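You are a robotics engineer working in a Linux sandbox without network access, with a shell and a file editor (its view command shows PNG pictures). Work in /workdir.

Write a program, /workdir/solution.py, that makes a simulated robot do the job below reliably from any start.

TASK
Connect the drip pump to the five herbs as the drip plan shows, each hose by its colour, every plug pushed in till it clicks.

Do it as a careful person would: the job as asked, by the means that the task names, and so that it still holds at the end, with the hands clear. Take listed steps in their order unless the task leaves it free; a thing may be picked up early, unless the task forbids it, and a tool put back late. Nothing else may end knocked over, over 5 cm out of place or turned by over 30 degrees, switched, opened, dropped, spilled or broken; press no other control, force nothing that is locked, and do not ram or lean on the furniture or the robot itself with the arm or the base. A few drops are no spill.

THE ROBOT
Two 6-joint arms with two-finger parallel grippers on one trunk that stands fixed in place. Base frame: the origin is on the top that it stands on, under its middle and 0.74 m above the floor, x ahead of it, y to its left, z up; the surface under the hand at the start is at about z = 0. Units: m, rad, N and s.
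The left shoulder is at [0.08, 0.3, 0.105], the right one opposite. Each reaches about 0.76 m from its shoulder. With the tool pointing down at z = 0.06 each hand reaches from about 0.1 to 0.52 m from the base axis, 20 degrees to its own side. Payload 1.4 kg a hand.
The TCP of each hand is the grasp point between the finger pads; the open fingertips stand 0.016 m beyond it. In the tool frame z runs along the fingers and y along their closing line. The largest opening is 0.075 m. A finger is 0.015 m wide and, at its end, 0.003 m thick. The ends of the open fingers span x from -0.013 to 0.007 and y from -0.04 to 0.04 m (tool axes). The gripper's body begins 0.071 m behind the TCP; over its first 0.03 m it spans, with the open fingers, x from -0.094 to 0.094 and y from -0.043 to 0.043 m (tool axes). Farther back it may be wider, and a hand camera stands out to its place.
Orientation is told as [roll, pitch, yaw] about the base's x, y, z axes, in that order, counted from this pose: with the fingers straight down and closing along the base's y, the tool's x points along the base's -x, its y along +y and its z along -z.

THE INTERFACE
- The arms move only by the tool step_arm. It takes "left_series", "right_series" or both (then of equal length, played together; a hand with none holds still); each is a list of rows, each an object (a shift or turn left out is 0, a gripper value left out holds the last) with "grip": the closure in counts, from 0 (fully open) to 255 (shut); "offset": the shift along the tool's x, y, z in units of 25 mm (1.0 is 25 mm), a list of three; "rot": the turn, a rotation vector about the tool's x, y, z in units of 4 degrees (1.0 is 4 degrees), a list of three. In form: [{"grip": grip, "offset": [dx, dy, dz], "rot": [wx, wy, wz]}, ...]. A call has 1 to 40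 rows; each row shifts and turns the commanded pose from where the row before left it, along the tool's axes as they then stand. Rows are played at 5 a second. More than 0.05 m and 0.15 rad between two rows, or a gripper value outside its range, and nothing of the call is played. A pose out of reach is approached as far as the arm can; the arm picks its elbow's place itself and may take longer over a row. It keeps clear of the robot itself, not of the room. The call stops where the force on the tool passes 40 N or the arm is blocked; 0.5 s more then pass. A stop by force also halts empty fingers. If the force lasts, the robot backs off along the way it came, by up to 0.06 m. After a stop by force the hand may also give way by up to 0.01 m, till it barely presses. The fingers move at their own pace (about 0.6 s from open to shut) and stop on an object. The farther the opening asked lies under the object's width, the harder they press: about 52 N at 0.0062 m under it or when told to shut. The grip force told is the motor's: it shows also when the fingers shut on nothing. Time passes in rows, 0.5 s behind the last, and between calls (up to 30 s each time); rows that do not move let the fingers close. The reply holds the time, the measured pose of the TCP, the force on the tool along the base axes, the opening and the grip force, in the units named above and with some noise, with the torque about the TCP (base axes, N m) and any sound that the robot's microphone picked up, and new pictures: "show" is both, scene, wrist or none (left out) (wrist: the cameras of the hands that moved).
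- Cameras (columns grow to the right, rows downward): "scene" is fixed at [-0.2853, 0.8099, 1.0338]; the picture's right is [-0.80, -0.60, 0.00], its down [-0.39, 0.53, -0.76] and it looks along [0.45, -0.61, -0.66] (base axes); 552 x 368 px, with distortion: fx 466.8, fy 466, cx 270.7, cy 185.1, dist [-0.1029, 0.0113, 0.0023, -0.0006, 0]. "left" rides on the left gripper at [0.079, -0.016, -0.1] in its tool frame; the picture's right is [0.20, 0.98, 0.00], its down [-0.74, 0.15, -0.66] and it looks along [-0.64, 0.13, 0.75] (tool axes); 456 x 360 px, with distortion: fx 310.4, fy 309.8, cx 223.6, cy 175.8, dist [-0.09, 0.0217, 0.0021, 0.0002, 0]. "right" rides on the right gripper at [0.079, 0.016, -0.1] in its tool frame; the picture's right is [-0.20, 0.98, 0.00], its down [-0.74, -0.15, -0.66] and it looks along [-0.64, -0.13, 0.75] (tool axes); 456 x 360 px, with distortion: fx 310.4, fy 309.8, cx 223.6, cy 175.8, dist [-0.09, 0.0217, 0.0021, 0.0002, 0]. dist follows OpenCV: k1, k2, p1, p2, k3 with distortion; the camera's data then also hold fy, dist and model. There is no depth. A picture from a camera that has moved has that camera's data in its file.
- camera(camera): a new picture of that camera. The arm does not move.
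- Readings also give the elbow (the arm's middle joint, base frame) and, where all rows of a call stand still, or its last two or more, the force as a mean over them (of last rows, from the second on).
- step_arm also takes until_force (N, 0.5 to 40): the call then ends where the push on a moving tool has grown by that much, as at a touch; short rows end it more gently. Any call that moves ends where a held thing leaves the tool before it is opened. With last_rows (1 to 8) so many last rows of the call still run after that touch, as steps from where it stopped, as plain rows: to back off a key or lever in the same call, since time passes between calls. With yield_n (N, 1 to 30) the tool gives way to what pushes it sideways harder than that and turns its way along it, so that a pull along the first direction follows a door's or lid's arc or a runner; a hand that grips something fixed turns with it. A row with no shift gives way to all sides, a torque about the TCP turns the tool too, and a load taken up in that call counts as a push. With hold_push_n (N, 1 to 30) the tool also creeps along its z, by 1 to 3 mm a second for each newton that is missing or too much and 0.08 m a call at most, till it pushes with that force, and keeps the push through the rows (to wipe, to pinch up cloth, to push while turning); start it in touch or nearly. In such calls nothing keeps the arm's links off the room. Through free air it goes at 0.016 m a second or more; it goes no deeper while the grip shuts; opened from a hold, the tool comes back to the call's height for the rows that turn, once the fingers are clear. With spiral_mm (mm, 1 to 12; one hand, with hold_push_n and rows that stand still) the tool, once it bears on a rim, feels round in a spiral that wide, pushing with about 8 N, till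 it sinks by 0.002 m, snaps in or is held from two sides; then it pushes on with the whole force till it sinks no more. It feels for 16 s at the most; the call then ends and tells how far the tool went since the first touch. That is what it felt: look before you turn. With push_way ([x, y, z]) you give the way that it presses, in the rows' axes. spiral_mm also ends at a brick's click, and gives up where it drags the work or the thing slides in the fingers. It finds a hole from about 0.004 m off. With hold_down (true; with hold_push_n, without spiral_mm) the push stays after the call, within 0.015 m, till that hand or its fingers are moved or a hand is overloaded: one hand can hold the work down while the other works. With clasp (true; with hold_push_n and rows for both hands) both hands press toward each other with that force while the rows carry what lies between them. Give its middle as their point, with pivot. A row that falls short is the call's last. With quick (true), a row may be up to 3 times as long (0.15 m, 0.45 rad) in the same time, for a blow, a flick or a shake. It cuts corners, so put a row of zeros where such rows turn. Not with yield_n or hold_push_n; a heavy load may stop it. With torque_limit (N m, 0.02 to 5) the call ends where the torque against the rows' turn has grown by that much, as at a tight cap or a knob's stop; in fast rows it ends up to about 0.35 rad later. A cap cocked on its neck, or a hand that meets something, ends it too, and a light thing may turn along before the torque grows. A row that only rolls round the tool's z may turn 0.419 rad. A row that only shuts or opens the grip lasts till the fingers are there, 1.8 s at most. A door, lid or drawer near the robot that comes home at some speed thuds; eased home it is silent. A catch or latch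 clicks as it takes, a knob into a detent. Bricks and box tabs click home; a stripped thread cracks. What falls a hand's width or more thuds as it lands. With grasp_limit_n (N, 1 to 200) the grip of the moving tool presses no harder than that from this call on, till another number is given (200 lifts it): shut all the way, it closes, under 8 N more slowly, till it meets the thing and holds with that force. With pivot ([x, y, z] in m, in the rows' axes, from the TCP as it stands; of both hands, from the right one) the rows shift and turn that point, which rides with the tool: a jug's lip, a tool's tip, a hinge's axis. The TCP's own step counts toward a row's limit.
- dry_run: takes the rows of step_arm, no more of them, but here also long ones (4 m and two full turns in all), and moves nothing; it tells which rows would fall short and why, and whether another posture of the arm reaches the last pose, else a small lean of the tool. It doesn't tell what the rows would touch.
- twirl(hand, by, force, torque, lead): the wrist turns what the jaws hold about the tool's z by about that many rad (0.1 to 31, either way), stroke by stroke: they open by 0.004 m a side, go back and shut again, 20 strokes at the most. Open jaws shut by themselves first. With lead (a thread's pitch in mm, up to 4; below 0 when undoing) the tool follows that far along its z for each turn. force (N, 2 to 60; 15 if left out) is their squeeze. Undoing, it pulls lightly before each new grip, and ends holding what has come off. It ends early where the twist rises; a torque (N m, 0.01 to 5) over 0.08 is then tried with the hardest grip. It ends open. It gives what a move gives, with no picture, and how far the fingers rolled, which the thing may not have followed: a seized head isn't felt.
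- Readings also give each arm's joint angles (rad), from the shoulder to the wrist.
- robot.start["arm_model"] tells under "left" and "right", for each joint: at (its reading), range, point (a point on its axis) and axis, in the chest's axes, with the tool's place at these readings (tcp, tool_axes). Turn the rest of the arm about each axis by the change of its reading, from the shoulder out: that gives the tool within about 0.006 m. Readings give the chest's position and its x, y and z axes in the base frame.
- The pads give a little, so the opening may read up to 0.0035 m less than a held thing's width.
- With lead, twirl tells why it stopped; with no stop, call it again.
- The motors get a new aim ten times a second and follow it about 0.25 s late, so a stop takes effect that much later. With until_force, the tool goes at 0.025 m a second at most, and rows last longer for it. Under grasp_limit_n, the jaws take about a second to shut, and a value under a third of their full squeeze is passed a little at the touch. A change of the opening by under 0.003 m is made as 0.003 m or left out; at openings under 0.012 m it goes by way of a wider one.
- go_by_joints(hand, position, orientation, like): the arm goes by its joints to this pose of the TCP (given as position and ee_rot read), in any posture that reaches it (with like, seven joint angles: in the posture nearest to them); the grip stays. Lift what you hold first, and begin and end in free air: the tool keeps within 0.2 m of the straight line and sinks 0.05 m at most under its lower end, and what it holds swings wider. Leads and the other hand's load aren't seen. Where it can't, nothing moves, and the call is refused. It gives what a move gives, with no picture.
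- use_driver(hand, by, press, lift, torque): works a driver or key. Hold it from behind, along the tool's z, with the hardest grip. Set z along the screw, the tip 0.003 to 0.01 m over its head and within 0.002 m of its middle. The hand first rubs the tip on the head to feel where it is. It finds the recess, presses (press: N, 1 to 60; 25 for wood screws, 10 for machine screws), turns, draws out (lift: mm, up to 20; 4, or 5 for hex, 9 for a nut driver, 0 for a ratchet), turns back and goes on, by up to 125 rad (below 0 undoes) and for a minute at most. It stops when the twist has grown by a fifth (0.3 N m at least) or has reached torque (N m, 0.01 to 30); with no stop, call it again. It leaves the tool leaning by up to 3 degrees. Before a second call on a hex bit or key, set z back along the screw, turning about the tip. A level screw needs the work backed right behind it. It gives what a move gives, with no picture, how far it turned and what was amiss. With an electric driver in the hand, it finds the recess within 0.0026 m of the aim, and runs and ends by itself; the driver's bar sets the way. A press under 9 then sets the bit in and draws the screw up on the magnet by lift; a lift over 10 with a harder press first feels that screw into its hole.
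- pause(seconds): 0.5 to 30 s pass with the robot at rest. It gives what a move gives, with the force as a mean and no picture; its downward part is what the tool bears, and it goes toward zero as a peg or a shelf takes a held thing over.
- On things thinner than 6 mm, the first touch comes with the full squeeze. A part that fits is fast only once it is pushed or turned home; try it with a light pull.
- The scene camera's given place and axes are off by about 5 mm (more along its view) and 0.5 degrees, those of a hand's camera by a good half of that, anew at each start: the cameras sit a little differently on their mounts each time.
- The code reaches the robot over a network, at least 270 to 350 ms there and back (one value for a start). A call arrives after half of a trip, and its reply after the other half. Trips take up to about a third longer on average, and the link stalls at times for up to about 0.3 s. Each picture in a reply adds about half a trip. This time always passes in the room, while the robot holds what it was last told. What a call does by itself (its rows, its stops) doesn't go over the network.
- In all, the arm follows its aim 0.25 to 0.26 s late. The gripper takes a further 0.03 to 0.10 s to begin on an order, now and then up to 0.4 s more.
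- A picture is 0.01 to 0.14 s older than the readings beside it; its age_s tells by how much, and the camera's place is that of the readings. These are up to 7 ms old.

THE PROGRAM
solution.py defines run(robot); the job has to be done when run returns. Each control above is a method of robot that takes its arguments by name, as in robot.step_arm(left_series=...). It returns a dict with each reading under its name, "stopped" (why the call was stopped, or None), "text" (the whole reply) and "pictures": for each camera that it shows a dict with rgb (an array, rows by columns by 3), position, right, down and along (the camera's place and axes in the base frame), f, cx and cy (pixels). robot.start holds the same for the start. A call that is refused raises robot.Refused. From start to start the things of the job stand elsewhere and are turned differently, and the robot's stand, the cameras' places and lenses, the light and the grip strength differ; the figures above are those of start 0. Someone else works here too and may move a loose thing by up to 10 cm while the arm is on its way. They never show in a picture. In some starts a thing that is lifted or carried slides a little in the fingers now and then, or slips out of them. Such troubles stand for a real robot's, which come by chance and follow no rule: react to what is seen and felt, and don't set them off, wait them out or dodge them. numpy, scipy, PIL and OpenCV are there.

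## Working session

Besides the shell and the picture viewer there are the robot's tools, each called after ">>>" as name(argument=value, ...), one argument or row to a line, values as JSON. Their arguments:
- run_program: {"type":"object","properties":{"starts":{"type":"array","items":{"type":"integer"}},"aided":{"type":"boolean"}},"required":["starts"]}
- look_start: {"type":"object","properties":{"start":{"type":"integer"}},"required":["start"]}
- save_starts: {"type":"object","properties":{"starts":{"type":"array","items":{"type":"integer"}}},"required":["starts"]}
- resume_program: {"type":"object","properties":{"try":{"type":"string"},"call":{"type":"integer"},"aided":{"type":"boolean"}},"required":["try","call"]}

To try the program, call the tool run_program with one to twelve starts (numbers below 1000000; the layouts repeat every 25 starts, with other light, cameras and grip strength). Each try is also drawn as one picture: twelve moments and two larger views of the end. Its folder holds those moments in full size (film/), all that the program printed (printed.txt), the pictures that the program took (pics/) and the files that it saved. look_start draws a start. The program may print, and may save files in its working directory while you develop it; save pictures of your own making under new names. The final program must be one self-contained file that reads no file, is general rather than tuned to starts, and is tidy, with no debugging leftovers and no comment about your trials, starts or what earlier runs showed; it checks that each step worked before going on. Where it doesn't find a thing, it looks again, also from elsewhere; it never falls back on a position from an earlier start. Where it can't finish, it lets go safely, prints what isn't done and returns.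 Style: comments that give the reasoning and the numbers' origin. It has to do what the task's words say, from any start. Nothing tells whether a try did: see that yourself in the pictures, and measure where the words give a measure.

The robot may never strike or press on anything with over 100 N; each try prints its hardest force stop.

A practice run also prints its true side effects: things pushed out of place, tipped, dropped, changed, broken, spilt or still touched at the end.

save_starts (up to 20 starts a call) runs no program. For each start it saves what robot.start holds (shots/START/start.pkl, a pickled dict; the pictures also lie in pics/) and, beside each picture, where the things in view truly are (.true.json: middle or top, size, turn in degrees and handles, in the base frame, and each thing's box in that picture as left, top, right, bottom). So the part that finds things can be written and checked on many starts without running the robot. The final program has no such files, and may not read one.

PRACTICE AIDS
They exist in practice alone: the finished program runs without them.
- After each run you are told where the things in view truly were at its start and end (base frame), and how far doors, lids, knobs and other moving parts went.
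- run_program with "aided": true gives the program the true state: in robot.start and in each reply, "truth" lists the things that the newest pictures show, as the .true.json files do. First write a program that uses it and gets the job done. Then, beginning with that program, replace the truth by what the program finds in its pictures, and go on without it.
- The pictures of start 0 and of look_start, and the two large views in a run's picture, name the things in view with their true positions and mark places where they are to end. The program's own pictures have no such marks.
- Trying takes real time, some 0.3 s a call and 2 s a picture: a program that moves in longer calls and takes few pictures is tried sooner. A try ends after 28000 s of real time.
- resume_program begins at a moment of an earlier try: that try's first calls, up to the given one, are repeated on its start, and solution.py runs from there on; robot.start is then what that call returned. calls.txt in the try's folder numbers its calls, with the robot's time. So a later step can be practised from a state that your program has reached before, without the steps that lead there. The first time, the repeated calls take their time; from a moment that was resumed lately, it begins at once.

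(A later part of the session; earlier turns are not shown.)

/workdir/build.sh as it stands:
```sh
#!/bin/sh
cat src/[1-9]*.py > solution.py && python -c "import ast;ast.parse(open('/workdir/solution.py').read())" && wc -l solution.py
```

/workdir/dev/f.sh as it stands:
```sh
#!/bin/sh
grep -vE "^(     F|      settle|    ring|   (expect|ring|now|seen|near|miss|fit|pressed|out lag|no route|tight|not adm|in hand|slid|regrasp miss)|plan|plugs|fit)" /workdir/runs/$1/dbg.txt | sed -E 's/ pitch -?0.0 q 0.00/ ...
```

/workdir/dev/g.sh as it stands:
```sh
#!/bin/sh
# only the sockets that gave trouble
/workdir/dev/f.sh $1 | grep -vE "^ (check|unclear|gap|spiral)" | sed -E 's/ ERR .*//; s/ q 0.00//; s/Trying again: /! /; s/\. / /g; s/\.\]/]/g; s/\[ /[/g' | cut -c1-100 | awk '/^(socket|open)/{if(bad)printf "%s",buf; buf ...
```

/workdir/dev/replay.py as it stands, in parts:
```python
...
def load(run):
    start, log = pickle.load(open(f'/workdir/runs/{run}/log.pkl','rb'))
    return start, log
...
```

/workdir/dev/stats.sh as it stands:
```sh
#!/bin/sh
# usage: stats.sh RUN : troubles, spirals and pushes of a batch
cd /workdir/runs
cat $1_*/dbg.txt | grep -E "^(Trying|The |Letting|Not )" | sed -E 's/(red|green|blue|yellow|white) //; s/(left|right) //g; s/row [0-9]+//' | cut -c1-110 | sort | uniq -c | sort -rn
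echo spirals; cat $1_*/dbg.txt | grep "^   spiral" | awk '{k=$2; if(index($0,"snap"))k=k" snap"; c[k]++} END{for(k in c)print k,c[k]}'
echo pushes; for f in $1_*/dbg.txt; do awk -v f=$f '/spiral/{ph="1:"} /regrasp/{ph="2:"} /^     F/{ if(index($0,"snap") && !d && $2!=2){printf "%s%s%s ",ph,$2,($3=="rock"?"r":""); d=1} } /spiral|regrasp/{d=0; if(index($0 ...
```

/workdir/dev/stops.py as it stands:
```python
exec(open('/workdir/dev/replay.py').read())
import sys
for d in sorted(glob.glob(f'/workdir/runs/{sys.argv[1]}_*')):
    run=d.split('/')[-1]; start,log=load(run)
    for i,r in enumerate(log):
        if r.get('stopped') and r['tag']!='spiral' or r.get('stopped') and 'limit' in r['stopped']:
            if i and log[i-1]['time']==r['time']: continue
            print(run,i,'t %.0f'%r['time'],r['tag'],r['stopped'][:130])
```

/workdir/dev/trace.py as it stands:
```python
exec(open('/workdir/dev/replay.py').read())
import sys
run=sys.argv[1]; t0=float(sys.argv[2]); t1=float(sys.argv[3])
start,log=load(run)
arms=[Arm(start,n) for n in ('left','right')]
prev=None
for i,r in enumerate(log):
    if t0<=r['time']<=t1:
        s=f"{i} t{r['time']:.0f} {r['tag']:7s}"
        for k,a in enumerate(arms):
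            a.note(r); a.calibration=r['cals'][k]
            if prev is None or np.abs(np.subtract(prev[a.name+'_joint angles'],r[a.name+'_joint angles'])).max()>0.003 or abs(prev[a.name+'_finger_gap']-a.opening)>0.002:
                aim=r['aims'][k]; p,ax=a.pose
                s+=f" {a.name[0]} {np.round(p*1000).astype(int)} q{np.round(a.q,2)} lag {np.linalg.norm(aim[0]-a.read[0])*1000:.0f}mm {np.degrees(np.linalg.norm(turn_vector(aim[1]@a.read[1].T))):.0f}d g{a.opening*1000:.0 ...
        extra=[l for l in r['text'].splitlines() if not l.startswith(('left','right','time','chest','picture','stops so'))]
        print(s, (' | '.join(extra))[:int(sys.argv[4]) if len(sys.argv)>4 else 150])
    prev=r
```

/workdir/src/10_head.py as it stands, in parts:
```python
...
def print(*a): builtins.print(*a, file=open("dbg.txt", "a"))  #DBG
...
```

>>> run_program(
  starts=[101,103,105,109,110,112,113,115,116,117,118,120],
  aided=true,
)

```text
start 101: the program ran to its end; ended at 1489 s after 689 calls; force stops 0; side effects: none; picture: runs/032_start101/film.png
truly, at the start (base frame, m): blue hose middle [0.296, -0.087, 0.006]; blue plug middle [0.273, 0.145, 0.008], turned 2.0 degrees; blue plug middle [0.346, -0.316, 0.008], turned -166.0 degrees; yellow hose middle [0.177, 0.143, 0.006]; yellow plug middle [0.257, 0.364, 0.008], turned -22.0 degrees; yellow plug middle [0.091, -0.075, 0.008], turned 158.0 degrees; red hose middle [0.331, -0.059, 0.004]; red plug middle [0.374, 0.171, 0.008], turned 108.0 degrees; red plug middle [0.273, -0.286, 0.008], turned 51.0 degrees; white hose middle [0.197, 0.007, 0.004]; white plug middle [0.152, 0.237, 0.008], turned 84.0 degrees; white plug middle [0.234, -0.224, 0.008], turned 26.0 degrees;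 green hose middle [0.339, 0.084, 0.006]; green plug middle [0.308, 0.315, 0.008], turned 3.0 degrees; green plug middle [0.411, -0.137, 0.008], turned -69.0 degrees
truly, at the end (base frame, m): blue hose middle [0.326, 0.227, 0.036]; blue plug middle [0.419, 0.38, 0.05], turned -18.0 degrees; blue plug middle [0.419, 0.08, 0.05], turned -115.0 degrees; yellow hose middle [0.309, -0.069, 0.027]; yellow plug middle [0.419, 0.04, 0.05], turned -21.0 degrees; yellow plug middle [0.418, -0.18, 0.05], turned 146.0 degrees; red hose middle [0.327, 0.138, 0.03]; red plug middle [0.418, 0.28, 0.05], turned 20.0 degrees; red plug middle [0.419, 0.0, 0.05], turned 176.0 degrees; white hose middle [0.308, 0.067, 0.029]; white plug middle [0.418, 0.18, 0.05], turned 36.0 degrees; white plug middle [0.419, -0.04, 0.05], turned -21.0 degrees; green hose middle [0.306, -0.181, 0.024]; green plug middle [0.419, -0.08, 0.05], turned 88.0 degrees; green plug middle [0.418, -0.28, 0.05], turned 91.0 degrees
clicked [0, 1, 2, 3, 4, 5, 6, 7, 8, 9] seated [0, 1, 2, 3, 4, 5, 6, 7, 8, 9] t 1489

start 103: the program ran to its end; ended at 1600 s after 803 calls; force stops 0; side effects: none; picture: runs/032_start103/film.png
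truly, at the start (base frame, m): blue hose middle [0.289, 0.034, 0.004]; blue plug middle [0.293, 0.268, 0.008], turned 60.0 degrees; blue plug middle [0.286, -0.201, 0.008], turned 47.0 degrees; yellow hose middle [0.181, 0.044, 0.004]; yellow plug middle [0.225, 0.275, 0.008], turned 21.0 degrees; yellow plug middle [0.139, -0.187, 0.008], turned 39.0 degrees; red hose middle [0.348, 0.067, 0.006]; red plug middle [0.381, 0.297, 0.008], turned 125.0 degrees; red plug middle [0.265, -0.148, 0.008], turned -124.0 degrees; white hose middle [0.21, -0.152, 0.004]; white plug middle [0.226, 0.082, 0.008], turned 11.0 degrees; white plug middle [0.194, -0.386, 0.008], turned 5.0 degrees; green hose middle [0.338, -0.1, 0.004]; green plug middle [0.326, 0.133, 0.008], turned 22.0 degrees; green plug middle [0.374, -0.332, 0.008], turned 45.0 degrees
truly, at the end (base frame, m): blue hose middle [0.323, 0.179, 0.028]; blue plug middle [0.419, 0.33, 0.05], turned -4.0 degrees; yellow hose middle [0.307, -0.119, 0.03]; yellow plug middle [0.418, -0.23, 0.05], turned -168.0 degrees; red hose middle [0.354, 0.048, 0.034]; red plug middle [0.419, 0.23, 0.05], turned 78.0 degrees; white hose middle [0.309, 0.018, 0.026]; white plug middle [0.419, 0.13, 0.05], turned 4.0 degrees; white plug middle [0.419, -0.09, 0.05], turned -138.0 degrees; green hose middle [0.305, -0.237, 0.026]; green plug middle [0.419, -0.13, 0.05], turned 86.0 degrees; green plug middle [0.418, -0.33, 0.05], turned 135.0 degrees
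clicked [0, 1, 2, 3, 4, 5, 6, 7, 8, 9] seated [0, 1, 2, 3, 4, 5, 6, 7, 8, 9] t 1600

start 105: the program ran to its end; ended at 1192 s after 589 calls; force stops 1, the hardest at 40 N; side effects: none; picture: runs/032_start105/film.png
truly, at the start (base frame, m): blue hose middle [0.323, 0.145, 0.004]; blue plug middle [0.318, 0.379, 0.008], turned 39.0 degrees; yellow hose middle [0.16, 0.091, 0.004]; yellow plug middle [0.179, 0.325, 0.008], turned 27.0 degrees; yellow plug middle [0.141, -0.143, 0.008], turned 45.0 degrees; red hose middle [0.375, 0.06, 0.004]; red plug middle [0.367, 0.294, 0.008], turned 59.0 degrees; red plug middle [0.384, -0.175, 0.008], turned 57.0 degrees; white hose middle [0.229, -0.031, 0.004]; white plug middle [0.24, 0.204, 0.008], turned 12.0 degrees; white plug middle [0.218, -0.265, 0.008], turned 7.0 degrees; green hose middle [0.304, -0.04, 0.006]; green plug middle [0.35, 0.19, 0.008], turned -102.0 degrees; green plug middle [0.277, -0.273, 0.008], turned 161.0 degrees
truly, at the end (base frame, m): blue hose middle [0.323, 0.279, 0.029]; blue plug middle [0.419, 0.43, 0.05], turned -21.0 degrees; blue plug middle [0.418, 0.13, 0.05], turned -166.0 degrees; yellow hose middle [0.309, -0.019, 0.027]; yellow plug middle [0.418, 0.09, 0.05], turned 100.0 degrees; yellow plug middle [0.419, -0.13, 0.05], turned -162.0 degrees; red hose middle [0.364, 0.146, 0.037]; red plug middle [0.419, 0.329, 0.05], turned 65.0 degrees; red plug middle [0.419, 0.05, 0.049], turned -110.0 degrees; white hose middle [0.308, 0.118, 0.025]; white plug middle [0.419, 0.23, 0.05], turned -20.0 degrees; white plug middle [0.419, 0.01, 0.05], turned -157.0 degrees; green hose middle [0.356, -0.089, 0.028]; green plug middle [0.419,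 -0.03, 0.05], turned -91.0 degrees; green plug middle [0.419, -0.23, 0.05], turned -162.0 degrees
clicked [0, 1, 2, 3, 4, 5, 6, 7, 8, 9] seated [0, 1, 2, 3, 4, 5, 6, 7, 8, 9] t 1192

start 109: the program ran to its end; ended at 1524 s after 2128 calls; force stops 1, the hardest at 40 N; side effects: none; picture: runs/032_start109/film.png
truly, at the start (base frame, m): blue hose middle [0.387, 0.185, 0.004]; blue plug middle [0.402, 0.419, 0.008], turned 36.0 degrees; blue plug middle [0.373, -0.049, 0.008], turned 35.0 degrees; yellow hose middle [0.176, 0.169, 0.004]; yellow plug middle [0.156, 0.403, 0.008], turned 37.0 degrees; yellow plug middle [0.196, -0.064, 0.008], turned 55.0 degrees; red hose middle [0.346, 0.0, 0.004]; red plug middle [0.336, 0.234, 0.008], turned 112.0 degrees; red plug middle [0.357, -0.234, 0.008], turned 20.0 degrees; white hose middle [0.24, -0.021, 0.004]; white plug middle [0.237, 0.214, 0.008], turned 16.0 degrees; white plug middle [0.244, -0.255, 0.008], turned 10.0 degrees; green hose middle [0.292, 0.045, 0.004]; green plug middle [0.302, 0.279, 0.008], turned 5.0 degrees; green plug middle [0.28, -0.189, 0.008], turned 9.0 degrees
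truly, at the end (base frame, m): blue hose middle [0.324, 0.341, 0.034]; blue plug middle [0.419, 0.48, 0.05], turned 29.0 degrees; blue plug middle [0.417, 0.18, 0.05], turned 93.0 degrees; yellow hose middle [0.176, 0.169, 0.004]; yellow plug middle [0.156, 0.402, 0.008], turned 5.0 degrees; yellow plug middle [0.197, -0.065, 0.008], turned 6.0 degrees; red hose middle [0.32, 0.242, 0.027]; red plug middle [0.419, 0.38, 0.05], turned 90.0 degrees; red plug middle [0.419, 0.1, 0.05], turned 88.0 degrees; white hose middle [0.24, -0.021, 0.004]; white plug middle [0.24, 0.214, 0.008], turned -2.0 degrees; white plug middle [0.244, -0.255, 0.008], turned 2.0 degrees; green hose middle [0.235, -0.121, 0.006]; green plug middle [0.291, 0.106, 0.008], turned 80.0 degrees; green plug middle [0.166, -0.345, 0.008], turned -15.0 degrees
clicked [0, 2, 5, 6] seated [0, 2, 5, 6] t 1524

start 110: the program ran to its end; ended at 1405 s after 719 calls; force stops 0; side effects: none; picture: runs/032_start110/film.png
truly, at the start (base frame, m): blue hose middle [0.28, -0.016, 0.004]; blue plug middle [0.306, 0.217, 0.008], turned 23.0 degrees; blue plug middle [0.274, -0.25, 0.008], turned 59.0 degrees; yellow hose middle [0.235, 0.106, 0.006]; yellow plug middle [0.293, 0.333, 0.008], turned 155.0 degrees; yellow plug middle [0.173, -0.12, 0.008], turned -68.0 degrees; red hose middle [0.388, 0.07, 0.004]; red plug middle [0.386, 0.304, 0.008], turned 110.0 degrees; red plug middle [0.392, -0.165, 0.008], turned 18.0 degrees; white hose middle [0.221, 0.078, 0.004]; white plug middle [0.231, 0.312, 0.008], turned 10.0 degrees; white plug middle [0.241, -0.155, 0.008], turned 25.0 degrees; green hose middle [0.319, 0.097, 0.004]; green plug middle [0.347, 0.329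, 0.008], turned 0.0 degrees; green plug middle [0.29, -0.136, 0.008], turned 5.0 degrees
truly, at the end (base frame, m): blue hose middle [0.322, 0.228, 0.029]; blue plug middle [0.418, 0.38, 0.05], turned -12.0 degrees; blue plug middle [0.419, 0.08, 0.05], turned 154.0 degrees; yellow hose middle [0.308, -0.069, 0.029]; yellow plug middle [0.419, 0.04, 0.05], turned 175.0 degrees; yellow plug middle [0.418, -0.18, 0.05], turned -174.0 degrees; red hose middle [0.362, 0.101, 0.034]; red plug middle [0.418, 0.28, 0.05], turned 88.0 degrees; red plug middle [0.419, 0.0, 0.049], turned -99.0 degrees; white hose middle [0.307, 0.067, 0.029]; white plug middle [0.419, 0.18, 0.05], turned 7.0 degrees; white plug middle [0.418, -0.04, 0.05], turned 163.0 degrees; green hose middle [0.305, -0.181, 0.026]; green plug middle [0.419, -0.08, 0.05], turned -89.0 degrees; green plug middle [0.419, -0.28, 0.05], turned 180.0 degrees
clicked [0, 1, 2, 3, 4, 5, 6, 7, 8, 9] seated [0, 1, 2, 3, 4, 5, 6, 7, 8, 9] t 1405

start 112: the program ran to its end; ended at 1129 s after 536 calls; force stops 1, the hardest at 52 N; side effects: none; picture: runs/032_start112/film.png
truly, at the start (base frame, m): blue hose middle [0.251, -0.118, 0.004]; blue plug middle [0.259, 0.116, 0.008], turned 38.0 degrees; yellow hose middle [0.34, -0.072, 0.004]; yellow plug middle [0.366, 0.159, 0.008], turned 125.0 degrees; yellow plug middle [0.29, -0.301, 0.008], turned 68.0 degrees; red hose middle [0.385, 0.047, 0.004]; red plug middle [0.383, 0.281, 0.008], turned 150.0 degrees; red plug middle [0.388, -0.188, 0.008], turned 0.0 degrees; white hose middle [0.235, 0.078, 0.004]; white plug middle [0.244, 0.312, 0.008], turned 13.0 degrees; white plug middle [0.225, -0.156, 0.008], turned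 7.0 degrees; green hose middle [0.328, -0.039, 0.006]; green plug middle [0.307, 0.192, 0.008], turned -1.0 degrees; green plug middle [0.408, -0.256, 0.008], turned -65.0 degrees
truly, at the end (base frame, m): blue hose middle [0.321, 0.229, 0.031]; blue plug middle [0.419, 0.38, 0.05], turned 29.0 degrees; blue plug middle [0.418, 0.08, 0.05], turned 126.0 degrees; yellow hose middle [0.308, -0.069, 0.027]; yellow plug middle [0.419, 0.04, 0.05], turned -85.0 degrees; yellow plug middle [0.418, -0.18, 0.05], turned -178.0 degrees; red hose middle [0.319, 0.14, 0.03]; red plug middle [0.418, 0.28, 0.05], turned 90.0 degrees; red plug middle [0.419, 0.0, 0.05], turned 90.0 degrees; white hose middle [0.307, 0.069, 0.029]; white plug middle [0.419, 0.18, 0.05], turned 25.0 degrees; white plug middle [0.419, -0.04, 0.05], turned -177.0 degrees; green hose middle [0.306, -0.182, 0.023]; green plug middle [0.419, -0.08, 0.05], turned 33.0 degrees; green plug middle [0.418, -0.28, 0.05], turned 180.0 degrees
clicked [0, 1, 2, 3, 4, 5, 6, 7, 8, 9] seated [0, 1, 2, 3, 4, 5, 6, 7, 8, 9] t 1129

start 113: the program ran to its end; ended at 1196 s after 563 calls; force stops 1, the hardest at 48 N; side effects: none; picture: runs/032_start113/film.png
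truly, at the start (base frame, m): blue hose middle [0.336, -0.132, 0.004]; blue plug middle [0.278, 0.095, 0.008], turned 104.0 degrees; blue plug middle [0.395, -0.359, 0.008], turned 47.0 degrees; yellow hose middle [0.182, -0.016, 0.004]; yellow plug middle [0.176, 0.219, 0.008], turned 34.0 degrees; yellow plug middle [0.19, -0.25, 0.008], turned 52.0 degrees; red hose middle [0.379, -0.016, 0.004]; red plug middle [0.371, 0.218, 0.008], turned 39.0 degrees; red plug middle [0.393, -0.25, 0.008], turned 47.0 degrees; white hose middle [0.251, 0.071, 0.004]; white plug middle [0.262, 0.306, 0.008], turned 12.0 degrees; white plug middle [0.24, -0.163, 0.008], turned 6.0 degrees; green hose middle [0.337, 0.112, 0.004]; green plug middle [0.364, 0.345, 0.008], turned 21.0 degrees; green plug middle [0.308, -0.121, 0.008], turned -97.0 degrees
truly, at the end (base frame, m): blue hose middle [0.322, 0.23, 0.03]; blue plug middle [0.419, 0.38, 0.05], turned -41.0 degrees; blue plug middle [0.419, 0.08, 0.05], turned 153.0 degrees; yellow hose middle [0.308, -0.068, 0.032]; yellow plug middle [0.419, 0.04, 0.05], turned -46.0 degrees; yellow plug middle [0.419, -0.18, 0.05], turned -91.0 degrees; red hose middle [0.353, 0.099, 0.039]; red plug middle [0.418, 0.279, 0.05], turned -7.0 degrees; red plug middle [0.418, -0.001, 0.05], turned -90.0 degrees; white hose middle [0.308, 0.068, 0.03]; white plug middle [0.419, 0.18, 0.05], turned 15.0 degrees; white plug middle [0.419, -0.04, 0.05], turned -123.0 degrees; green hose middle [0.32, -0.149, 0.024]; green plug middle [0.419, -0.079, 0.05], turned 79.0 degrees; green plug middle [0.419, -0.28, 0.05], turned 90.0 degrees
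clicked [0, 1, 2, 3, 4, 5, 6, 7, 8, 9] seated [0, 1, 2, 3, 4, 5, 6, 7, 8, 9] t 1196

start 115: the program ran to its end; ended at 2039 s after 944 calls; force stops 0; side effects: none; picture: runs/032_start115/film.png
truly, at the start (base frame, m): blue hose middle [0.28, -0.251, 0.004]; blue plug middle [0.288, -0.017, 0.008], turned 43.0 degrees; yellow hose middle [0.2, 0.023, 0.004]; yellow plug middle [0.224, 0.256, 0.008], turned 37.0 degrees; red hose middle [0.391, -0.195, 0.004]; red plug middle [0.38, -0.429, 0.008], turned 15.0 degrees; white hose middle [0.254, -0.182, 0.005]; green hose middle [0.35, -0.109, 0.004]; green plug middle [0.379, 0.123, 0.008], turned 0.0 degrees
truly, at the end (base frame, m): blue hose middle [0.322, 0.13, 0.032]; blue plug middle [0.418, 0.28, 0.05], turned -6.0 degrees; yellow hose middle [0.306, -0.17, 0.03]; red hose middle [0.363, -0.006, 0.039]; red plug middle [0.418, 0.179, 0.05], turned 81.0 degrees; white hose middle [0.309, -0.033, 0.026]; green hose middle [0.369, -0.236, 0.041]
clicked [0, 1, 2, 3, 4, 5, 6, 7, 8, 9] seated [0, 1, 2, 3, 4, 5, 6, 7, 8, 9] t 2039

start 116: the program ran to its end; ended at 1252 s after 642 calls; force stops 1, the hardest at 47 N; side effects: none; picture: runs/032_start116/film.png
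truly, at the start (base frame, m): blue hose middle [0.253, 0.077, 0.006]; blue plug middle [0.23, 0.31, 0.008], turned 51.0 degrees; blue plug middle [0.276, -0.156, 0.008], turned 162.0 degrees; yellow hose middle [0.15, -0.037, 0.004]; yellow plug middle [0.124, 0.196, 0.008], turned 38.0 degrees; yellow plug middle [0.177, -0.27, 0.008], turned 56.0 degrees; red hose middle [0.362, 0.115, 0.004]; red plug middle [0.353, 0.349, 0.008], turned 111.0 degrees; red plug middle [0.371, -0.119, 0.008], turned 20.0 degrees; white hose middle [0.252, 0.078, 0.004]; white plug middle [0.285, 0.309, 0.008], turned 93.0 degrees; white plug middle [0.218, -0.154, 0.008], turned 17.0 degrees; green hose middle [0.331, 0.036, 0.004]; green plug middle [0.339, 0.271, 0.008], turned 5.0 degrees; green plug middle [0.323, -0.198, 0.008], turned 10.0 degrees
truly, at the end (base frame, m): blue hose middle [0.322, 0.228, 0.031]; blue plug middle [0.418, 0.38, 0.05], turned -30.0 degrees; blue plug middle [0.419, 0.08, 0.05], turned -130.0 degrees; yellow hose middle [0.308, -0.057, 0.05]; yellow plug middle [0.419, 0.04, 0.05], turned 12.0 degrees; yellow plug middle [0.418, -0.18, 0.05], turned 163.0 degrees; red hose middle [0.349, 0.104, 0.042]; red plug middle [0.419, 0.279, 0.05], turned 75.0 degrees; red plug middle [0.418, 0.0, 0.05], turned 64.0 degrees; white hose middle [0.321, 0.071, 0.04]; white plug middle [0.418, 0.18, 0.05], turned 64.0 degrees; white plug middle [0.419, -0.04, 0.049], turned 113.0 degrees; green hose middle [0.305, -0.181, 0.026]; green plug middle [0.419, -0.08, 0.05], turned -88.0 degrees; green plug middle [0.419, -0.28, 0.05], turned 153.0 degrees
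clicked [0, 1, 2, 3, 4, 5, 6, 7, 8, 9] seated [0, 1, 2, 3, 4, 5, 6, 7, 8, 9] t 1252

start 117: the program ran to its end; ended at 1222 s after 582 calls; force stops 0; side effects: none; picture: runs/032_start117/film.png
truly, at the start (base frame, m): blue hose middle [0.283, -0.053, 0.004]; blue plug middle [0.285, -0.287, 0.008], turned 36.0 degrees; yellow hose middle [0.159, 0.105, 0.004]; yellow plug middle [0.166, 0.339, 0.008], turned 30.0 degrees; yellow plug middle [0.153, -0.13, 0.008], turned 48.0 degrees; red hose middle [0.379, -0.136, 0.004]; red plug middle [0.358, -0.369, 0.008], turned 80.0 degrees; white hose middle [0.228, -0.113, 0.004]; white plug middle [0.215, -0.347, 0.008], turned 6.0 degrees; green hose middle [0.366, 0.077, 0.006]; green plug middle [0.331, 0.309, 0.008], turned 26.0 degrees; green plug middle [0.401, -0.155, 0.008], turned -83.0 degrees
truly, at the end (base frame, m): blue hose middle [0.322, 0.229, 0.029]; blue plug middle [0.419, 0.38, 0.05], turned -16.0 degrees; yellow hose middle [0.308, -0.069, 0.029]; yellow plug middle [0.419, -0.18, 0.05], turned -142.0 degrees; red hose middle [0.32, 0.141, 0.024]; red plug middle [0.418, 0.28, 0.05], turned 15.0 degrees; white hose middle [0.308, 0.069, 0.026]; green hose middle [0.305, -0.18, 0.025]; green plug middle [0.419, -0.28, 0.05], turned -159.0 degrees
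clicked [0, 1, 2, 3, 4, 5, 6, 7, 8, 9] seated [0, 1, 2, 3, 4, 5, 6, 7, 8, 9] t 1222

start 118: the program ran to its end; ended at 1266 s after 602 calls; force stops 1, the hardest at 41 N; side effects: none; picture: runs/032_start118/film.png
truly, at the start (base frame, m): blue hose middle [0.278, -0.044, 0.004]; blue plug middle [0.245, 0.186, 0.008], turned 17.0 degrees; blue plug middle [0.345, -0.268, 0.008], turned 68.0 degrees; yellow hose middle [0.147, 0.007, 0.004]; yellow plug middle [0.121, 0.24, 0.008], turned 38.0 degrees; yellow plug middle [0.174, -0.226, 0.008], turned 56.0 degrees; red hose middle [0.358, -0.055, 0.004]; red plug middle [0.332, 0.178, 0.008], turned 57.0 degrees; red plug middle [0.382, -0.288, 0.008], turned 35.0 degrees; white hose middle [0.261, -0.081, 0.006]; white plug middle [0.285, 0.152, 0.008], turned -17.0 degrees; white plug middle [0.26, -0.315, 0.008], turned 113.0 degrees; green hose middle [0.287, 0.047, 0.006]; green plug middle [0.272, 0.277, 0.008], turned 20.0 degrees
truly, at the end (base frame, m): blue hose middle [0.323, 0.279, 0.029]; blue plug middle [0.419, 0.43, 0.05], turned -31.0 degrees; blue plug middle [0.419, 0.13, 0.05], turned 167.0 degrees; yellow hose middle [0.309, -0.019, 0.028]; yellow plug middle [0.419, 0.09, 0.05], turned 26.0 degrees; yellow plug middle [0.419, -0.13, 0.05], turned 134.0 degrees; red hose middle [0.32, 0.191, 0.024]; red plug middle [0.418, 0.33, 0.05], turned -20.0 degrees; red plug middle [0.419, 0.05, 0.05], turned -105.0 degrees; white hose middle [0.309, 0.118, 0.025]; white plug middle [0.419, 0.23, 0.05], turned -26.0 degrees; white plug middle [0.419, 0.01, 0.05], turned -179.0 degrees; green hose middle [0.306, -0.13, 0.024]; green plug middle [0.419, -0.03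, 0.05], turned 88.0 degrees; green plug middle [0.419, -0.23, 0.05], turned 91.0 degrees
clicked [0, 1, 2, 3, 4, 5, 6, 7, 8, 9] seated [0, 1, 2, 3, 4, 5, 6, 7, 8, 9] t 1266

start 120: the program ran to its end; ended at 1113 s after 562 calls; force stops 3, the hardest at 51 N; side effects: none; picture: runs/032_start120/film.png
truly, at the start (base frame, m): blue hose middle [0.327, 0.093, 0.008]; blue plug middle [0.388, 0.318, 0.008], turned 170.0 degrees; blue plug middle [0.256, -0.129, 0.008], turned -117.0 degrees; yellow hose middle [0.172, -0.103, 0.004]; yellow plug middle [0.146, 0.129, 0.008], turned 82.0 degrees; yellow plug middle [0.169, -0.337, 0.008], turned 47.0 degrees; red hose middle [0.376, -0.007, 0.004]; red plug middle [0.389, 0.227, 0.008], turned 89.0 degrees; red plug middle [0.364, -0.241, 0.008], turned 14.0 degrees; white hose middle [0.204, 0.03, 0.004]; white plug middle [0.19, 0.264, 0.008], turned 8.0 degrees; white plug middle [0.217, -0.204, 0.008], turned 6.0 degrees; green hose middle [0.325, 0.053, 0.006]; green plug middle [0.319, 0.286, 0.008], turned -174.0 degrees; green plug middle [0.334, -0.18, 0.008], turned 6.0 degrees
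truly, at the end (base frame, m): blue hose middle [0.322, 0.228, 0.033]; blue plug middle [0.419, 0.38, 0.05], turned 91.0 degrees; yellow hose middle [0.308, -0.069, 0.03]; yellow plug middle [0.419, -0.18, 0.05], turned 178.0 degrees; red hose middle [0.321, 0.141, 0.027]; red plug middle [0.419, 0.28, 0.05], turned 90.0 degrees; white hose middle [0.308, 0.068, 0.027]; white plug middle [0.418, 0.18, 0.05], turned -30.0 degrees; green hose middle [0.305, -0.18, 0.026]; green plug middle [0.418, -0.28, 0.05], turned 179.0 degrees
clicked [0, 1, 2, 3, 4, 5, 6, 7, 8, 9] seated [0, 1, 2, 3, 4, 5, 6, 7, 8, 9] t 1113
```

```bash
cd /workdir && dev/stats.sh 032 | head -30; python3 dev/stops.py 032 | cut -c1-125; dev/f.sh 032_start109 | awk '/^socket 9/{p=1} p' | head -30
```

```text
    145 Trying again: the arm has no clear way aside.
     12 Trying again: the plug sits badly in the fingers.
      6 Trying again: the fingers did not close on the plug alone.
      6 Trying again: the arm stopped in  (hand): the held thing the tool; the commanded pose is now the measuone.
      4 Trying again: something keeps the fingers off the hose.
      4 Letting go where the hand is: the arm stopped in  (hand): the held thing the tool; the commanded pose is now t
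      3 Trying again: something holds the hand back.
      2 Trying again: the plug is not where it was seen.
      2 Trying again: the plug does not lie where it can be taken like this.
      2 Trying again: the arm fell short of its goal.
      1 Trying again: the arm stopped in  (hand): the force on the tool passed its limit at 51 N (the readings are fro
      1 Trying again: the arm stopped in  (hand): the force on the tool passed its limit at 47 N (the readings are fro
      1 Trying again: the arm stopped in  (hand): the force on the tool passed its limit at 41 N (the readings are fro
      1 The hand stays where it is: the arm fell short of its goal.
      1 The hand could not be lifted: the arm fell short of its goal.
      1 Not done: the hose has not clicked in at pot 5 from the left.
      1 Not done: the hose has not clicked in at pot 4 from the left.
      1 Not done: the hose has not clicked in at pot 3 from the left.
      1 Not done: the hose has not clicked in at outlet 5.
      1 Not done: the hose has not clicked in at outlet 4.
      1 Not done: the hose has not clicked in at outlet 2.
      1 Letting go where the hand is: the arm has no clear way.
spirals
sank 62
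None 40
stopped 6
sank snap 30
pushes
1:16r 1:21 2:22r S S 2:17r 2:17r 1:16r S 1:21r  032_start101/dbg.txt
2:26r 1:21 S S S S 1:16 1:16r 2:26r 2:17  032_start103/dbg.txt
032_start103 152 t 417 away stopped in row 4 (right hand): the held thing left the tool; the commanded pose is now the measur
032_start103 170 t 478 put stopped in row 8 (right hand): the held thing left the tool; the commanded pose is now the measure
032_start103 258 t 716 put stopped in row 8 (right hand): the held thing left the tool; the commanded pose is now the measure
032_start105 118 t 351 spiral stopped in row 3 (right hand): the force on the tool passed its limit at 40 N (the readings are
032_start105 149 t 414 away stopped in row 4 (right hand): the held thing left the tool; the commanded pose is now the measur
032_start109 140 t 389 spiral stopped in row 3 (left hand): the force on the tool passed its limit at 40 N (the readings are 
032_start110 230 t 634 put stopped in row 7 (left hand): the held thing left the tool; the commanded pose is now the measured
032_start110 254 t 698 carry stopped in row 17 (right hand): the held thing left the tool; the commanded pose is now the meas
032_start112 338 t 930 spiral stopped in row 3 (left hand): the force on the tool passed its limit at 52 N (the readings are 
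032_start113 96 t 309 spiral stopped in row 3 (left hand): the force on the tool passed its limit at 48 N (the readings are f
032_start115 167 t 467 away stopped in row 4 (right hand): the held thing left the tool; the commanded pose is now the measur
032_start115 214 t 594 put stopped in row 7 (right hand): the held thing left the tool; the commanded pose is now the measure
032_start115 331 t 973 away stopped in row 4 (right hand): the held thing left the tool; the commanded pose is now the measur
032_start116 182 t 507 put stopped in row 8 (right hand): the held thing left the tool; the commanded pose is now the measure
032_start116 425 t 1050 flat stopped in row 5 (right hand): the force on the tool passed its limit at 47 N (the readings are 
032_start118 206 t 626 down stopped in row 1 (left hand): the force on the tool passed its limit at 41 N (the readings are fr
032_start120 165 t 457 spiral stopped in row 3 (left hand): the force on the tool passed its limit at 40 N (the readings are 
032_start120 272 t 727 flat stopped in row 4 (left hand): the force on the tool passed its limit at 51 N (the readings are fr
032_start120 410 t 1050 spiral stopped in row 3 (right hand): the force on the tool passed its limit at 40 N (the readings ar
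socket 9 green t 662
 found green [ 269. -187. 8.] yaw -95 match 0.88 0.76 0.45 moved 6
 take right tilt 7.3 roll -12 onward green [ 300. -195. 8.] yaw -30 t 672
Trying again: the green plug does not lie where it can be taken like this.
 found green [ 269. -187. 8.] yaw -95 match 0.88 0.69 0.46 moved 0
 located green [ 266. -188. 12.] yaw -96 pitch 2.0 q 0.00 [0.86 0.86 0.85] ERR [2. 3. 4.] pitch 2.0
 take right tilt 7.3 roll -12 onward green [ 300. -195. 8.] yaw -30 t 694
Trying again: the green plug does not lie where it can be taken like this.
 found green [ 268. -187. 8.] yaw -95 match 0.89 0.75 0.46 moved 0
 located green [ 266. -188. 11.] yaw -96 pitch 1.7 q 0.00 [0.87 0.87 0.84] ERR [2. 3. 4.] pitch 1.7
 tug left green [ 277. -134. 3.] yaw -96 tilt 15.0 roll 0
 gap 0.005 to green [180. -75. 8.] yaw -105
 found green [ 164. -128. 8.] yaw -106 match 0.87 0.50 0.46 moved 51
 located green [ 163. -125. 12.] yaw -102 pitch -11.7 q 0.00 [0.86 0.87 0.83] ERR [3. 3. 2.] pitch -0.7
 take right tilt 7.3 roll 0 rev hand over green [ 180. -345. 8.] yaw -105 t 791
 unclear [-0.18 -0.18 -0.13 -1.15] [-106, -105, -105]
 found green [ 167. -358. 8.] yaw -105 match 0.90 0.07 0.81 moved 19
 located green [ 170. -346. 12.] yaw -110 pitch 10.0 q 0.00 [0.76 0.75] ERR [4. 6. 5.] pitch 10.0
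 take right tilt 22.0 roll 0 onward green [ 195. -405. 8.] yaw -90 t 852
Trying again: the right arm fell short of its goal.
Letting go where the hand is: the right arm has no clear way.
The hand could not be lifted: the right arm fell short of its goal.
Trying again: the right arm has no clear way aside.
socket 7 white t 879
Trying again: the right arm has no clear way aside.
socket 8 yellow t 879
Trying again: the right arm has no clear way aside.
Going by the click alone: the right arm has no clear way.
Going by the click alone: the right arm has no clear way aside.
socket 5 blue t 879
```

```bash
cd /workdir && python3 dev/trace.py 032_start109 850 885 500 | cut -c1-520 | head -30; awk '/t 852/{p=1} p' runs/032_start109/dbg.txt | head -32 | cut -c1-120; tail -3 runs/032_start109/calls.txt | cut -c1-700
```

```text
307 t852 find    l [199 538 189] q[-1.09 -0.18  1.73  1.08  1.5  -0.13] lag 3mm 1d g75 F[ 0 -2 -3] 
308 t857 hover   l [198 538 189] q[-1.09 -0.18  1.73  1.08  1.5  -0.12] lag 3mm 1d g75 F[-1 -2 -2] r [ 161 -347   74] q[-0.21 -0.61  2.45  1.33  1.96  1.53] lag 11mm 2d g23 F[ 2 -1  2] 
309 t860 near    r [ 170 -351   42] q[-0.21 -0.56  2.56  1.15  1.97  1.54] lag 10mm 1d g23 F[ 0 -2  1] 
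310 t860 near    
311 t863 near    r [ 168 -349   41] q[-0.2  -0.57  2.57  1.17  1.97  1.56] lag 7mm 1d g23 F[ 2 -2  2] 
312 t863 near    
313 t867 down    r [ 166 -352   34] q[-0.23 -0.57  2.6   1.12  1.97  1.53] lag 10mm 1d g23 F[0 2 1] 
314 t868 down    r [ 167 -349   28] q[-0.21 -0.55  2.62  1.1   1.97  1.55] lag 11mm 2d g23 F[ 0 -2  2] 
315 t870 down    r [ 167 -350   24] q[-0.21 -0.54  2.63  1.08  1.97  1.55] lag 12mm 2d g23 F[ 1  0 10] 
316 t871 shut    r [ 164 -349   24] q[-0.22 -0.54  2.63  1.1   1.97  1.55] lag 16mm 3d g15 F[ 0  1 10] 
317 t872 shut    r [ 164 -349   24] q[-0.22 -0.55  2.63  1.1   1.97  1.55] lag 15mm 3d g15 F[ 1  0 10] 
318 t874 back    r [ 165 -341   25] q[-0.14 -0.55  2.63  1.15  1.97  1.62] lag 21mm 0d g15 F[ 0  0 -2] 
319 t875 back    
320 t877 put     r [ 165 -341   25] q[-0.14 -0.55  2.63  1.14  1.97  1.62] lag 0mm 0d g23 F[0 0 1] 
321 t878 away    
322 t879 away    
  take right seat [-0.4  0.  15.8] tilt 22.0 skew 0.0 roll 0 onward green [ 195. -405.    8.] yaw -90 pitch 0.0 q 0.00 t
   seen ['green [ 169. -355.    8.] yaw -104 pitch 0.0 q 0.00']
   fit  green [ 169. -355.    8.] yaw -105 pitch 2.0 q 0.54 ERR [ 3. -4.  1.] pitch 2.0
   near green [ 165. -355.    9.] yaw -106 pitch 2.3 q 0.53
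   near green [ 166. -356.    9.] yaw -105 pitch 2.4 q 0.51
   miss 0.011 [ 1.2  2.3 -0.1]
   miss 0.005 [ 0.3 -0.3  0.2]
   miss 0.0 [ 0.4  0.  -0.6]
   expect  seat [ 0.3  0.  16.2] tilt 19.4 skew 0.0 roll 0 gap 0.0154
Trying again: the right arm fell short of its goal.
   not admitted put
   not admitted put
   not admitted put
   not admitted put
Letting go where the hand is: the right arm has no clear way.
The hand could not be lifted: the right arm fell short of its goal.
   not admitted find
   not admitted find
   not admitted find
   not admitted find
Trying again: the right arm has no clear way aside.
   not admitted find
   not admitted find
   not admitted find
   not admitted find
Trying again: the right arm has no clear way aside.
   not admitted find
   not admitted find
   not admitted find
   not admitted find
Trying again: the right arm has no clear way aside.
   not admitted find
2126 1522.0 s step_arm
2127 1523.0 s step_arm
2128 1524.0 s go_by_joints
```

View /workdir/runs/032_start109/film.png

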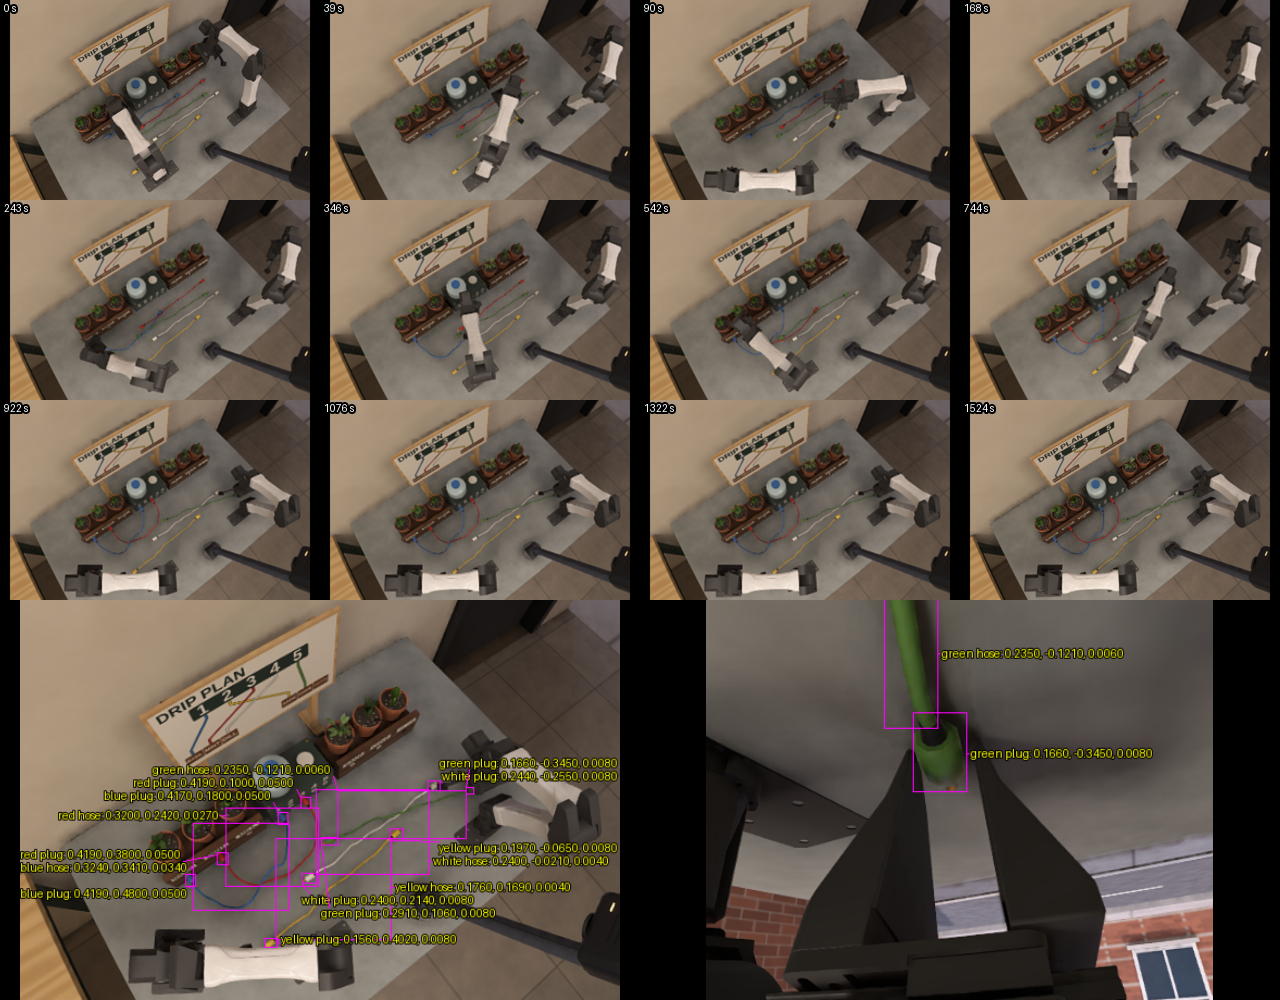

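```bash
cd /workdir && python3 - <<'EOF'
import pickle, numpy as np
start, log = pickle.load(open('runs/032_start109/log.pkl','rb'))
for i in (318,321):
    print([l for l in log[i]['text'].splitlines() if not l.startswith(('left_','right_','chest','time'))])
print(log[318]['aims'][1][0], log[317]['aims'][1][0], log[317]['right_position'], log[318]['right_position'], log[321]['aims'][1][0])
EOF
grep -n " 87[0-9]\.[0-9] s" runs/032_start109/calls.txt | head -20; cat dev/harness.py
```

```text
["right hand out of reach, approached as far as the arm can: row 3 (row 3: the arm would meet the robot's body; short by 0.008 m and 0.017 rad)", "right joints allow a turn about the tool's z of: [0.175, -1.222]", 'stops so far: 1, the hardest at 40 N']
["right hand out of reach, approached as far as the arm can: row 1 (row 1: the arm would meet the robot's body; short by 0.023 m and 0.0 rad)", "right joints allow a turn about the tool's z of: [0.0, -1.222]", 'stops so far: 1, the hardest at 40 N']
[ 0.17019687 -0.32050971  0.0246318 ] [ 0.1824538  -0.34950568  0.01688294] [0.1672, -0.3481, 0.0183] [0.1622, -0.3393, 0.0196] [ 0.14886625 -0.33229381  0.06314855]
425:425 870.0 s step_arm
426:426 871.2 s step_arm
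427:427 872.2 s step_arm
428:428 873.6 s step_arm
429:429 874.7 s go_by_joints
430:430 875.0 s dry_run
431:431 875.3 s dry_run
432:432 875.7 s dry_run
433:433 876.0 s dry_run
434:434 877.3 s step_arm
435:435 878.3 s step_arm
436:436 879.3 s go_by_joints
437:437 879.9 s dry_run
# usage: harness.py RUN CALL 'code' : solution.py that takes over the state of a try at that call
import sys, pickle, numpy as np, subprocess, textwrap
run, call, code = sys.argv[1], int(sys.argv[2]), sys.argv[3]
start, log = pickle.load(open(f'/workdir/runs/{run}/log.pkl','rb')); r = log[-1]
subprocess.run(['./build.sh'], cwd='/workdir')
L=lambda a: np.asarray(a).tolist()
open('/workdir/solution.py','a').write(f'''

def connect(self):
    rig = self.rig
    for arm, c, t in zip(rig.arms, {L(r['cals'])}, {L(r['tabs'])}):
        arm.calibration, arm.table_colour = np.array(c), np.array(t)
        rig.reset_aim(arm)
    rig.panel = Panel(*{L(r['panel'])})
    self.plan = dict(blue=(0,5), yellow=(1,8), red=(2,6), white=(3,7), green=(4,9))
    global PATIENCE
    PATIENCE = rig.reply["time"] + 1500
    for i in range(10): self.expected[i] = self.panel.socket(i) - 0.06 * self.panel.inward
    def done(*indices):
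        for i in indices: self.panel.seated[i] = self.hose_of(i)[0]; self.clicked.add(i)
{textwrap.indent(code, "    ")}
Job.connect = connect
_run = run
def run(robot):
    robot.start.setdefault("arm_model", {start['arm_model']!r})
    _run(robot)
''')
```

```bash
cd /workdir && for s in 103 105 110 115 116 118 120; do echo "== $s"; dev/g.sh 032_start$s | grep -vE "located|^open"; done | sed -E 's/ match .*//; s/the (left|right) arm stopped in row [0-9]+ \((left|right) hand\)//' | cut -c1-80; awk '/t 672/{p=1} p' runs/032_start109/dbg.txt | head -4
```

```text
== 103
socket 4 green t 370
 found green [305 44 8] yaw 79
 take right tilt 41.0 roll 0 onward None t 375
! the green plug sits badly in the fingers.
Letting go where the hand is: : the held thing left the t
 found green [382 -101 8] yaw 2
 take right tilt 47.8 roll 0 onward green [270 -45 8] yaw 15 t 457
! : the held thing left the tool; the commanded pose is n
 found green [366 4 8] yaw 50
 take right tilt 41.0 roll 0 onward None t 501
! the green plug sits badly in the fingers.
 found green [393 -81 8] yaw 16
 take left tilt 53.3 roll 0 onward green [270 -15 8] yaw 0 t 610
! the green plug sits badly in the fingers.
 found green [393 -92 8] yaw -4
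 take right tilt 38.8 roll 0 onward green [255 -135 8] yaw -15 t 693
! : the held thing left the tool; the commanded pose is n
 not found; hose ends at [392 -26 3] 171
 tug left green [324 -80 3] yaw -142 tilt 15.0 roll 12
 tug left green [263 -154 3] yaw -136 tilt 15.0 roll 0
 found green [343 -87 8] yaw 13
 take left tilt 41.0 roll 0 onward None t 877
! something keeps the fingers off the green hose.
 found green [341 -79 8] yaw 13
 take left tilt 22.0 roll 0 onward green [330 -120 8] yaw 0 t 911
! the fingers did not close on the green plug alone.
 found green [336 -71 8] yaw 16
 tug left green [270 -107 3] yaw -126 tilt 15.0 roll 0
 found green [250 -104 8] yaw 29
 take right tilt 41.0 roll 0 onward None t 1018
== 105
socket 4 green t 369
 found green [339 123 8] yaw 59
 take right tilt 41.0 roll 0 onward None t 374
! the green plug sits badly in the fingers.
Letting go where the hand is: : the held thing left the t
 found green [392 12 8] yaw 4
 take right tilt 40.4 roll 0 onward green [270 -45 8] yaw 15 t 457
! the green plug sits badly in the fingers.
 found green [320 80 8] yaw -165
 take right tilt 20.0 roll 0 rev hand over green [270 30 8] yaw 135 t 519
 found green [272 48 8] yaw -179
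 take right tilt 0.0 roll 0 onward green [195 45 8] yaw 120 t 559
== 110
 found red [373 300 8] yaw 91
 tug left red [370 217 3] yaw -96 tilt 15.0 roll 12
 found red [190 241 8] yaw 103
socket 4 green t 514
 found green [316 74 8] yaw 61
 take right tilt 41.0 roll 0 onward None t 518
! the green plug sits badly in the fingers.
 found green [407 2 8] yaw 18
 take right tilt 28.7 roll 0 onward green [300 -30 8] yaw 75 t 567
! the fingers did not close on the green plug alone.
 found green [393 -11 8] yaw 17
 take left tilt 44.4 roll 12 onward green [270 -15 8] yaw 0 t 610
! : the held thing left the tool; the commanded pose is now
 found green [312 54 8] yaw 67
 take right tilt 22.0 roll 0 onward green [300 75 8] yaw 60 t 661
! : the held thing left the tool; the commanded pose is 
 found green [326 59 8] yaw 59
 take right tilt 41.0 roll 0 onward None t 710
! something holds the right hand back.
 found green [336 26 8] yaw 45
 take right tilt 22.0 roll 0 onward green [315 45 8] yaw 45 t 759
! something holds the right hand back.
 found green [329 33 8] yaw 49
 take right tilt 41.0 roll 0 onward None t 816
== 115
socket 4 green t 421
 found green [317 -9 8] yaw 73
 take right tilt 41.0 roll 0 onward None t 426
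! the green plug sits badly in the fingers.
Letting go where the hand is: : the held thing left the t
 found green [392 -120 8] yaw 17
 take right tilt 49.9 roll 0 onward green [270 -135 8] yaw 15 t 493
! the green plug sits badly in the fingers.
 found green [372 -121 8] yaw -72
 take right tilt 41.0 roll 0 onward green [225 -150 8] yaw -15 t 567
! : the held thing left the tool; the commanded pose is n
 found green [363 -80 8] yaw 10
 take left tilt 55.0 roll 0 hand over green [300 0 8] yaw 60 t 662
! the fingers did not close on the green plug alone.
 found green [352 -150 8] yaw -86
 take right tilt 0.0 roll 0 rev hand over green [315 -105 8] yaw 135 t 721
 found green [336 -92 8] yaw -156
 take left tilt 15.5 roll 12 hand over green [315 -15 8] yaw 60 t 783
 found green [309 -11 8] yaw 37
 take right tilt 32.7 roll 0 onward green [210 -105 8] yaw 45 t 848
! the right arm fell short of its goal.
 found green [367 -70 8] yaw -39
 take right tilt 31.7 roll 0 onward green [300 -60 8] yaw 60 t 903
! the green plug sits badly in the fingers.
Letting go where the hand is: : the held thing left the t
 found green [363 -137 8] yaw -61
 take right tilt 0.0 roll 0 rev hand over green [240 -240 8] yaw 135 t 997
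 found green [279 -159 8] yaw 168
 take right tilt 0.0 roll 0 onward green [225 -210 8] yaw 75 t 1048
socket 5 blue t 1418
 found blue [261 -15 8] yaw 92
 take left tilt 22.0 roll 0 rev hand over blue [300 315 8] yaw 90 t 1444
! the blue plug is not where it was seen.
 found blue [263 -16 8] yaw 93
 take left tilt 22.0 roll 0 rev hand over blue [300 315 8] yaw 90 t 1486
! the blue plug is not where it was seen.
 not found; hose ends at [267 -54 3] 133
 tug left blue [269 -127 3] yaw -96 tilt 15.0 roll 0
 tug left blue [265 -159 3] yaw -97 tilt 15.0 roll 0
 found blue [212 -26 8] yaw 84
 take left tilt 22.0 roll 0 rev hand over blue [300 315 8] yaw 90 t 1630
 found blue [292 321 8] yaw 84
 take left tilt 41.0 roll 0 onward None t 1678
== 116
socket 4 green t 400
 found green [319 76 8] yaw 62
 take right tilt 41.0 roll 0 onward None t 407
! the green plug sits badly in the fingers.
 found green [391 -56 8] yaw -3
 take right tilt 47.9 roll 0 onward green [300 -30 8] yaw 45 t 487
! : the held thing left the tool; the commanded pose is n
 found green [288 67 8] yaw 79
 take right tilt 41.0 roll 0 onward None t 520
socket 5 blue t 736
 found blue [229 294 8] yaw 95
 take left tilt 7.3 roll 0 onward blue [255 300 8] yaw 60 t 741
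! the blue plug sits badly in the fingers.
 found blue [345 419 8] yaw 51
 take left tilt 22.0 roll 0 onward blue [330 435 8] yaw 45 t 808
socket 0 blue t 870
 found blue [271 -2 8] yaw -86
 take left tilt 41.0 roll 0 onward None t 874
! the fingers did not close on the blue plug alone.
 found blue [268 -2 8] yaw -94
 take left tilt 22.0 roll 0 onward blue [240 15 8] yaw -90 t 910
socket 8 yellow t 1005
 found yellow [176 -273 8] yaw -84
 take right tilt 7.3 roll 0 onward yellow [225 -315 8] yaw -60 t 1017
! : the force on the tool passed its limit at 47 N (the r
 found yellow [224 -314 8] yaw -63
 take right tilt 22.0 roll 0 onward yellow [240 -330 8] yaw -60 t 1074
== 118
 found yellow [108 242 8] yaw 99
 tug right yellow [118 151 3] yaw 90 tilt 15.0 roll 12
 found yellow [174 175 8] yaw 95
socket 7 white t 594
 found white [255 173 8] yaw 87
 take left tilt 22.0 roll 0 rev hand over white [255 360 8] yaw 105 t 602
! : the force on the tool passed its limit at 41 N (the rea
 found white [244 171 8] yaw 97
 take left tilt 22.0 roll 0 rev hand over white [225 330 8] yaw 105 t 653
 found white [228 338 8] yaw 105
 take left tilt 22.0 roll 0 onward white [240 360 8] yaw 75 t 704
== 120
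socket 7 white t 682
 found white [180 272 8] yaw 96
 take left tilt 7.3 roll 0 onward white [210 375 8] yaw 75 t 700
! : the force on the tool passed its limit at 51 N (the rea
 found white [212 373 8] yaw 78
 take left tilt 22.0 roll 0 onward white [240 375 8] yaw 75 t 748
  take right seat [-0.3  0.  13.9] tilt 7.3 skew 0.0 roll -12 onward green [ 300. -195.    8.] yaw -30 pitch 0.0 q 0.00 t 672
   seen ['green [ 277. -186.    8.] yaw -95 pitch 0.0 q 0.00']
   fit  green [ 277. -186.    8.] yaw -96 pitch -0.6 q 0.51 ERR [13.  5.  0.] pitch -0.6
Trying again: the green plug does not lie where it can be taken like this.
```

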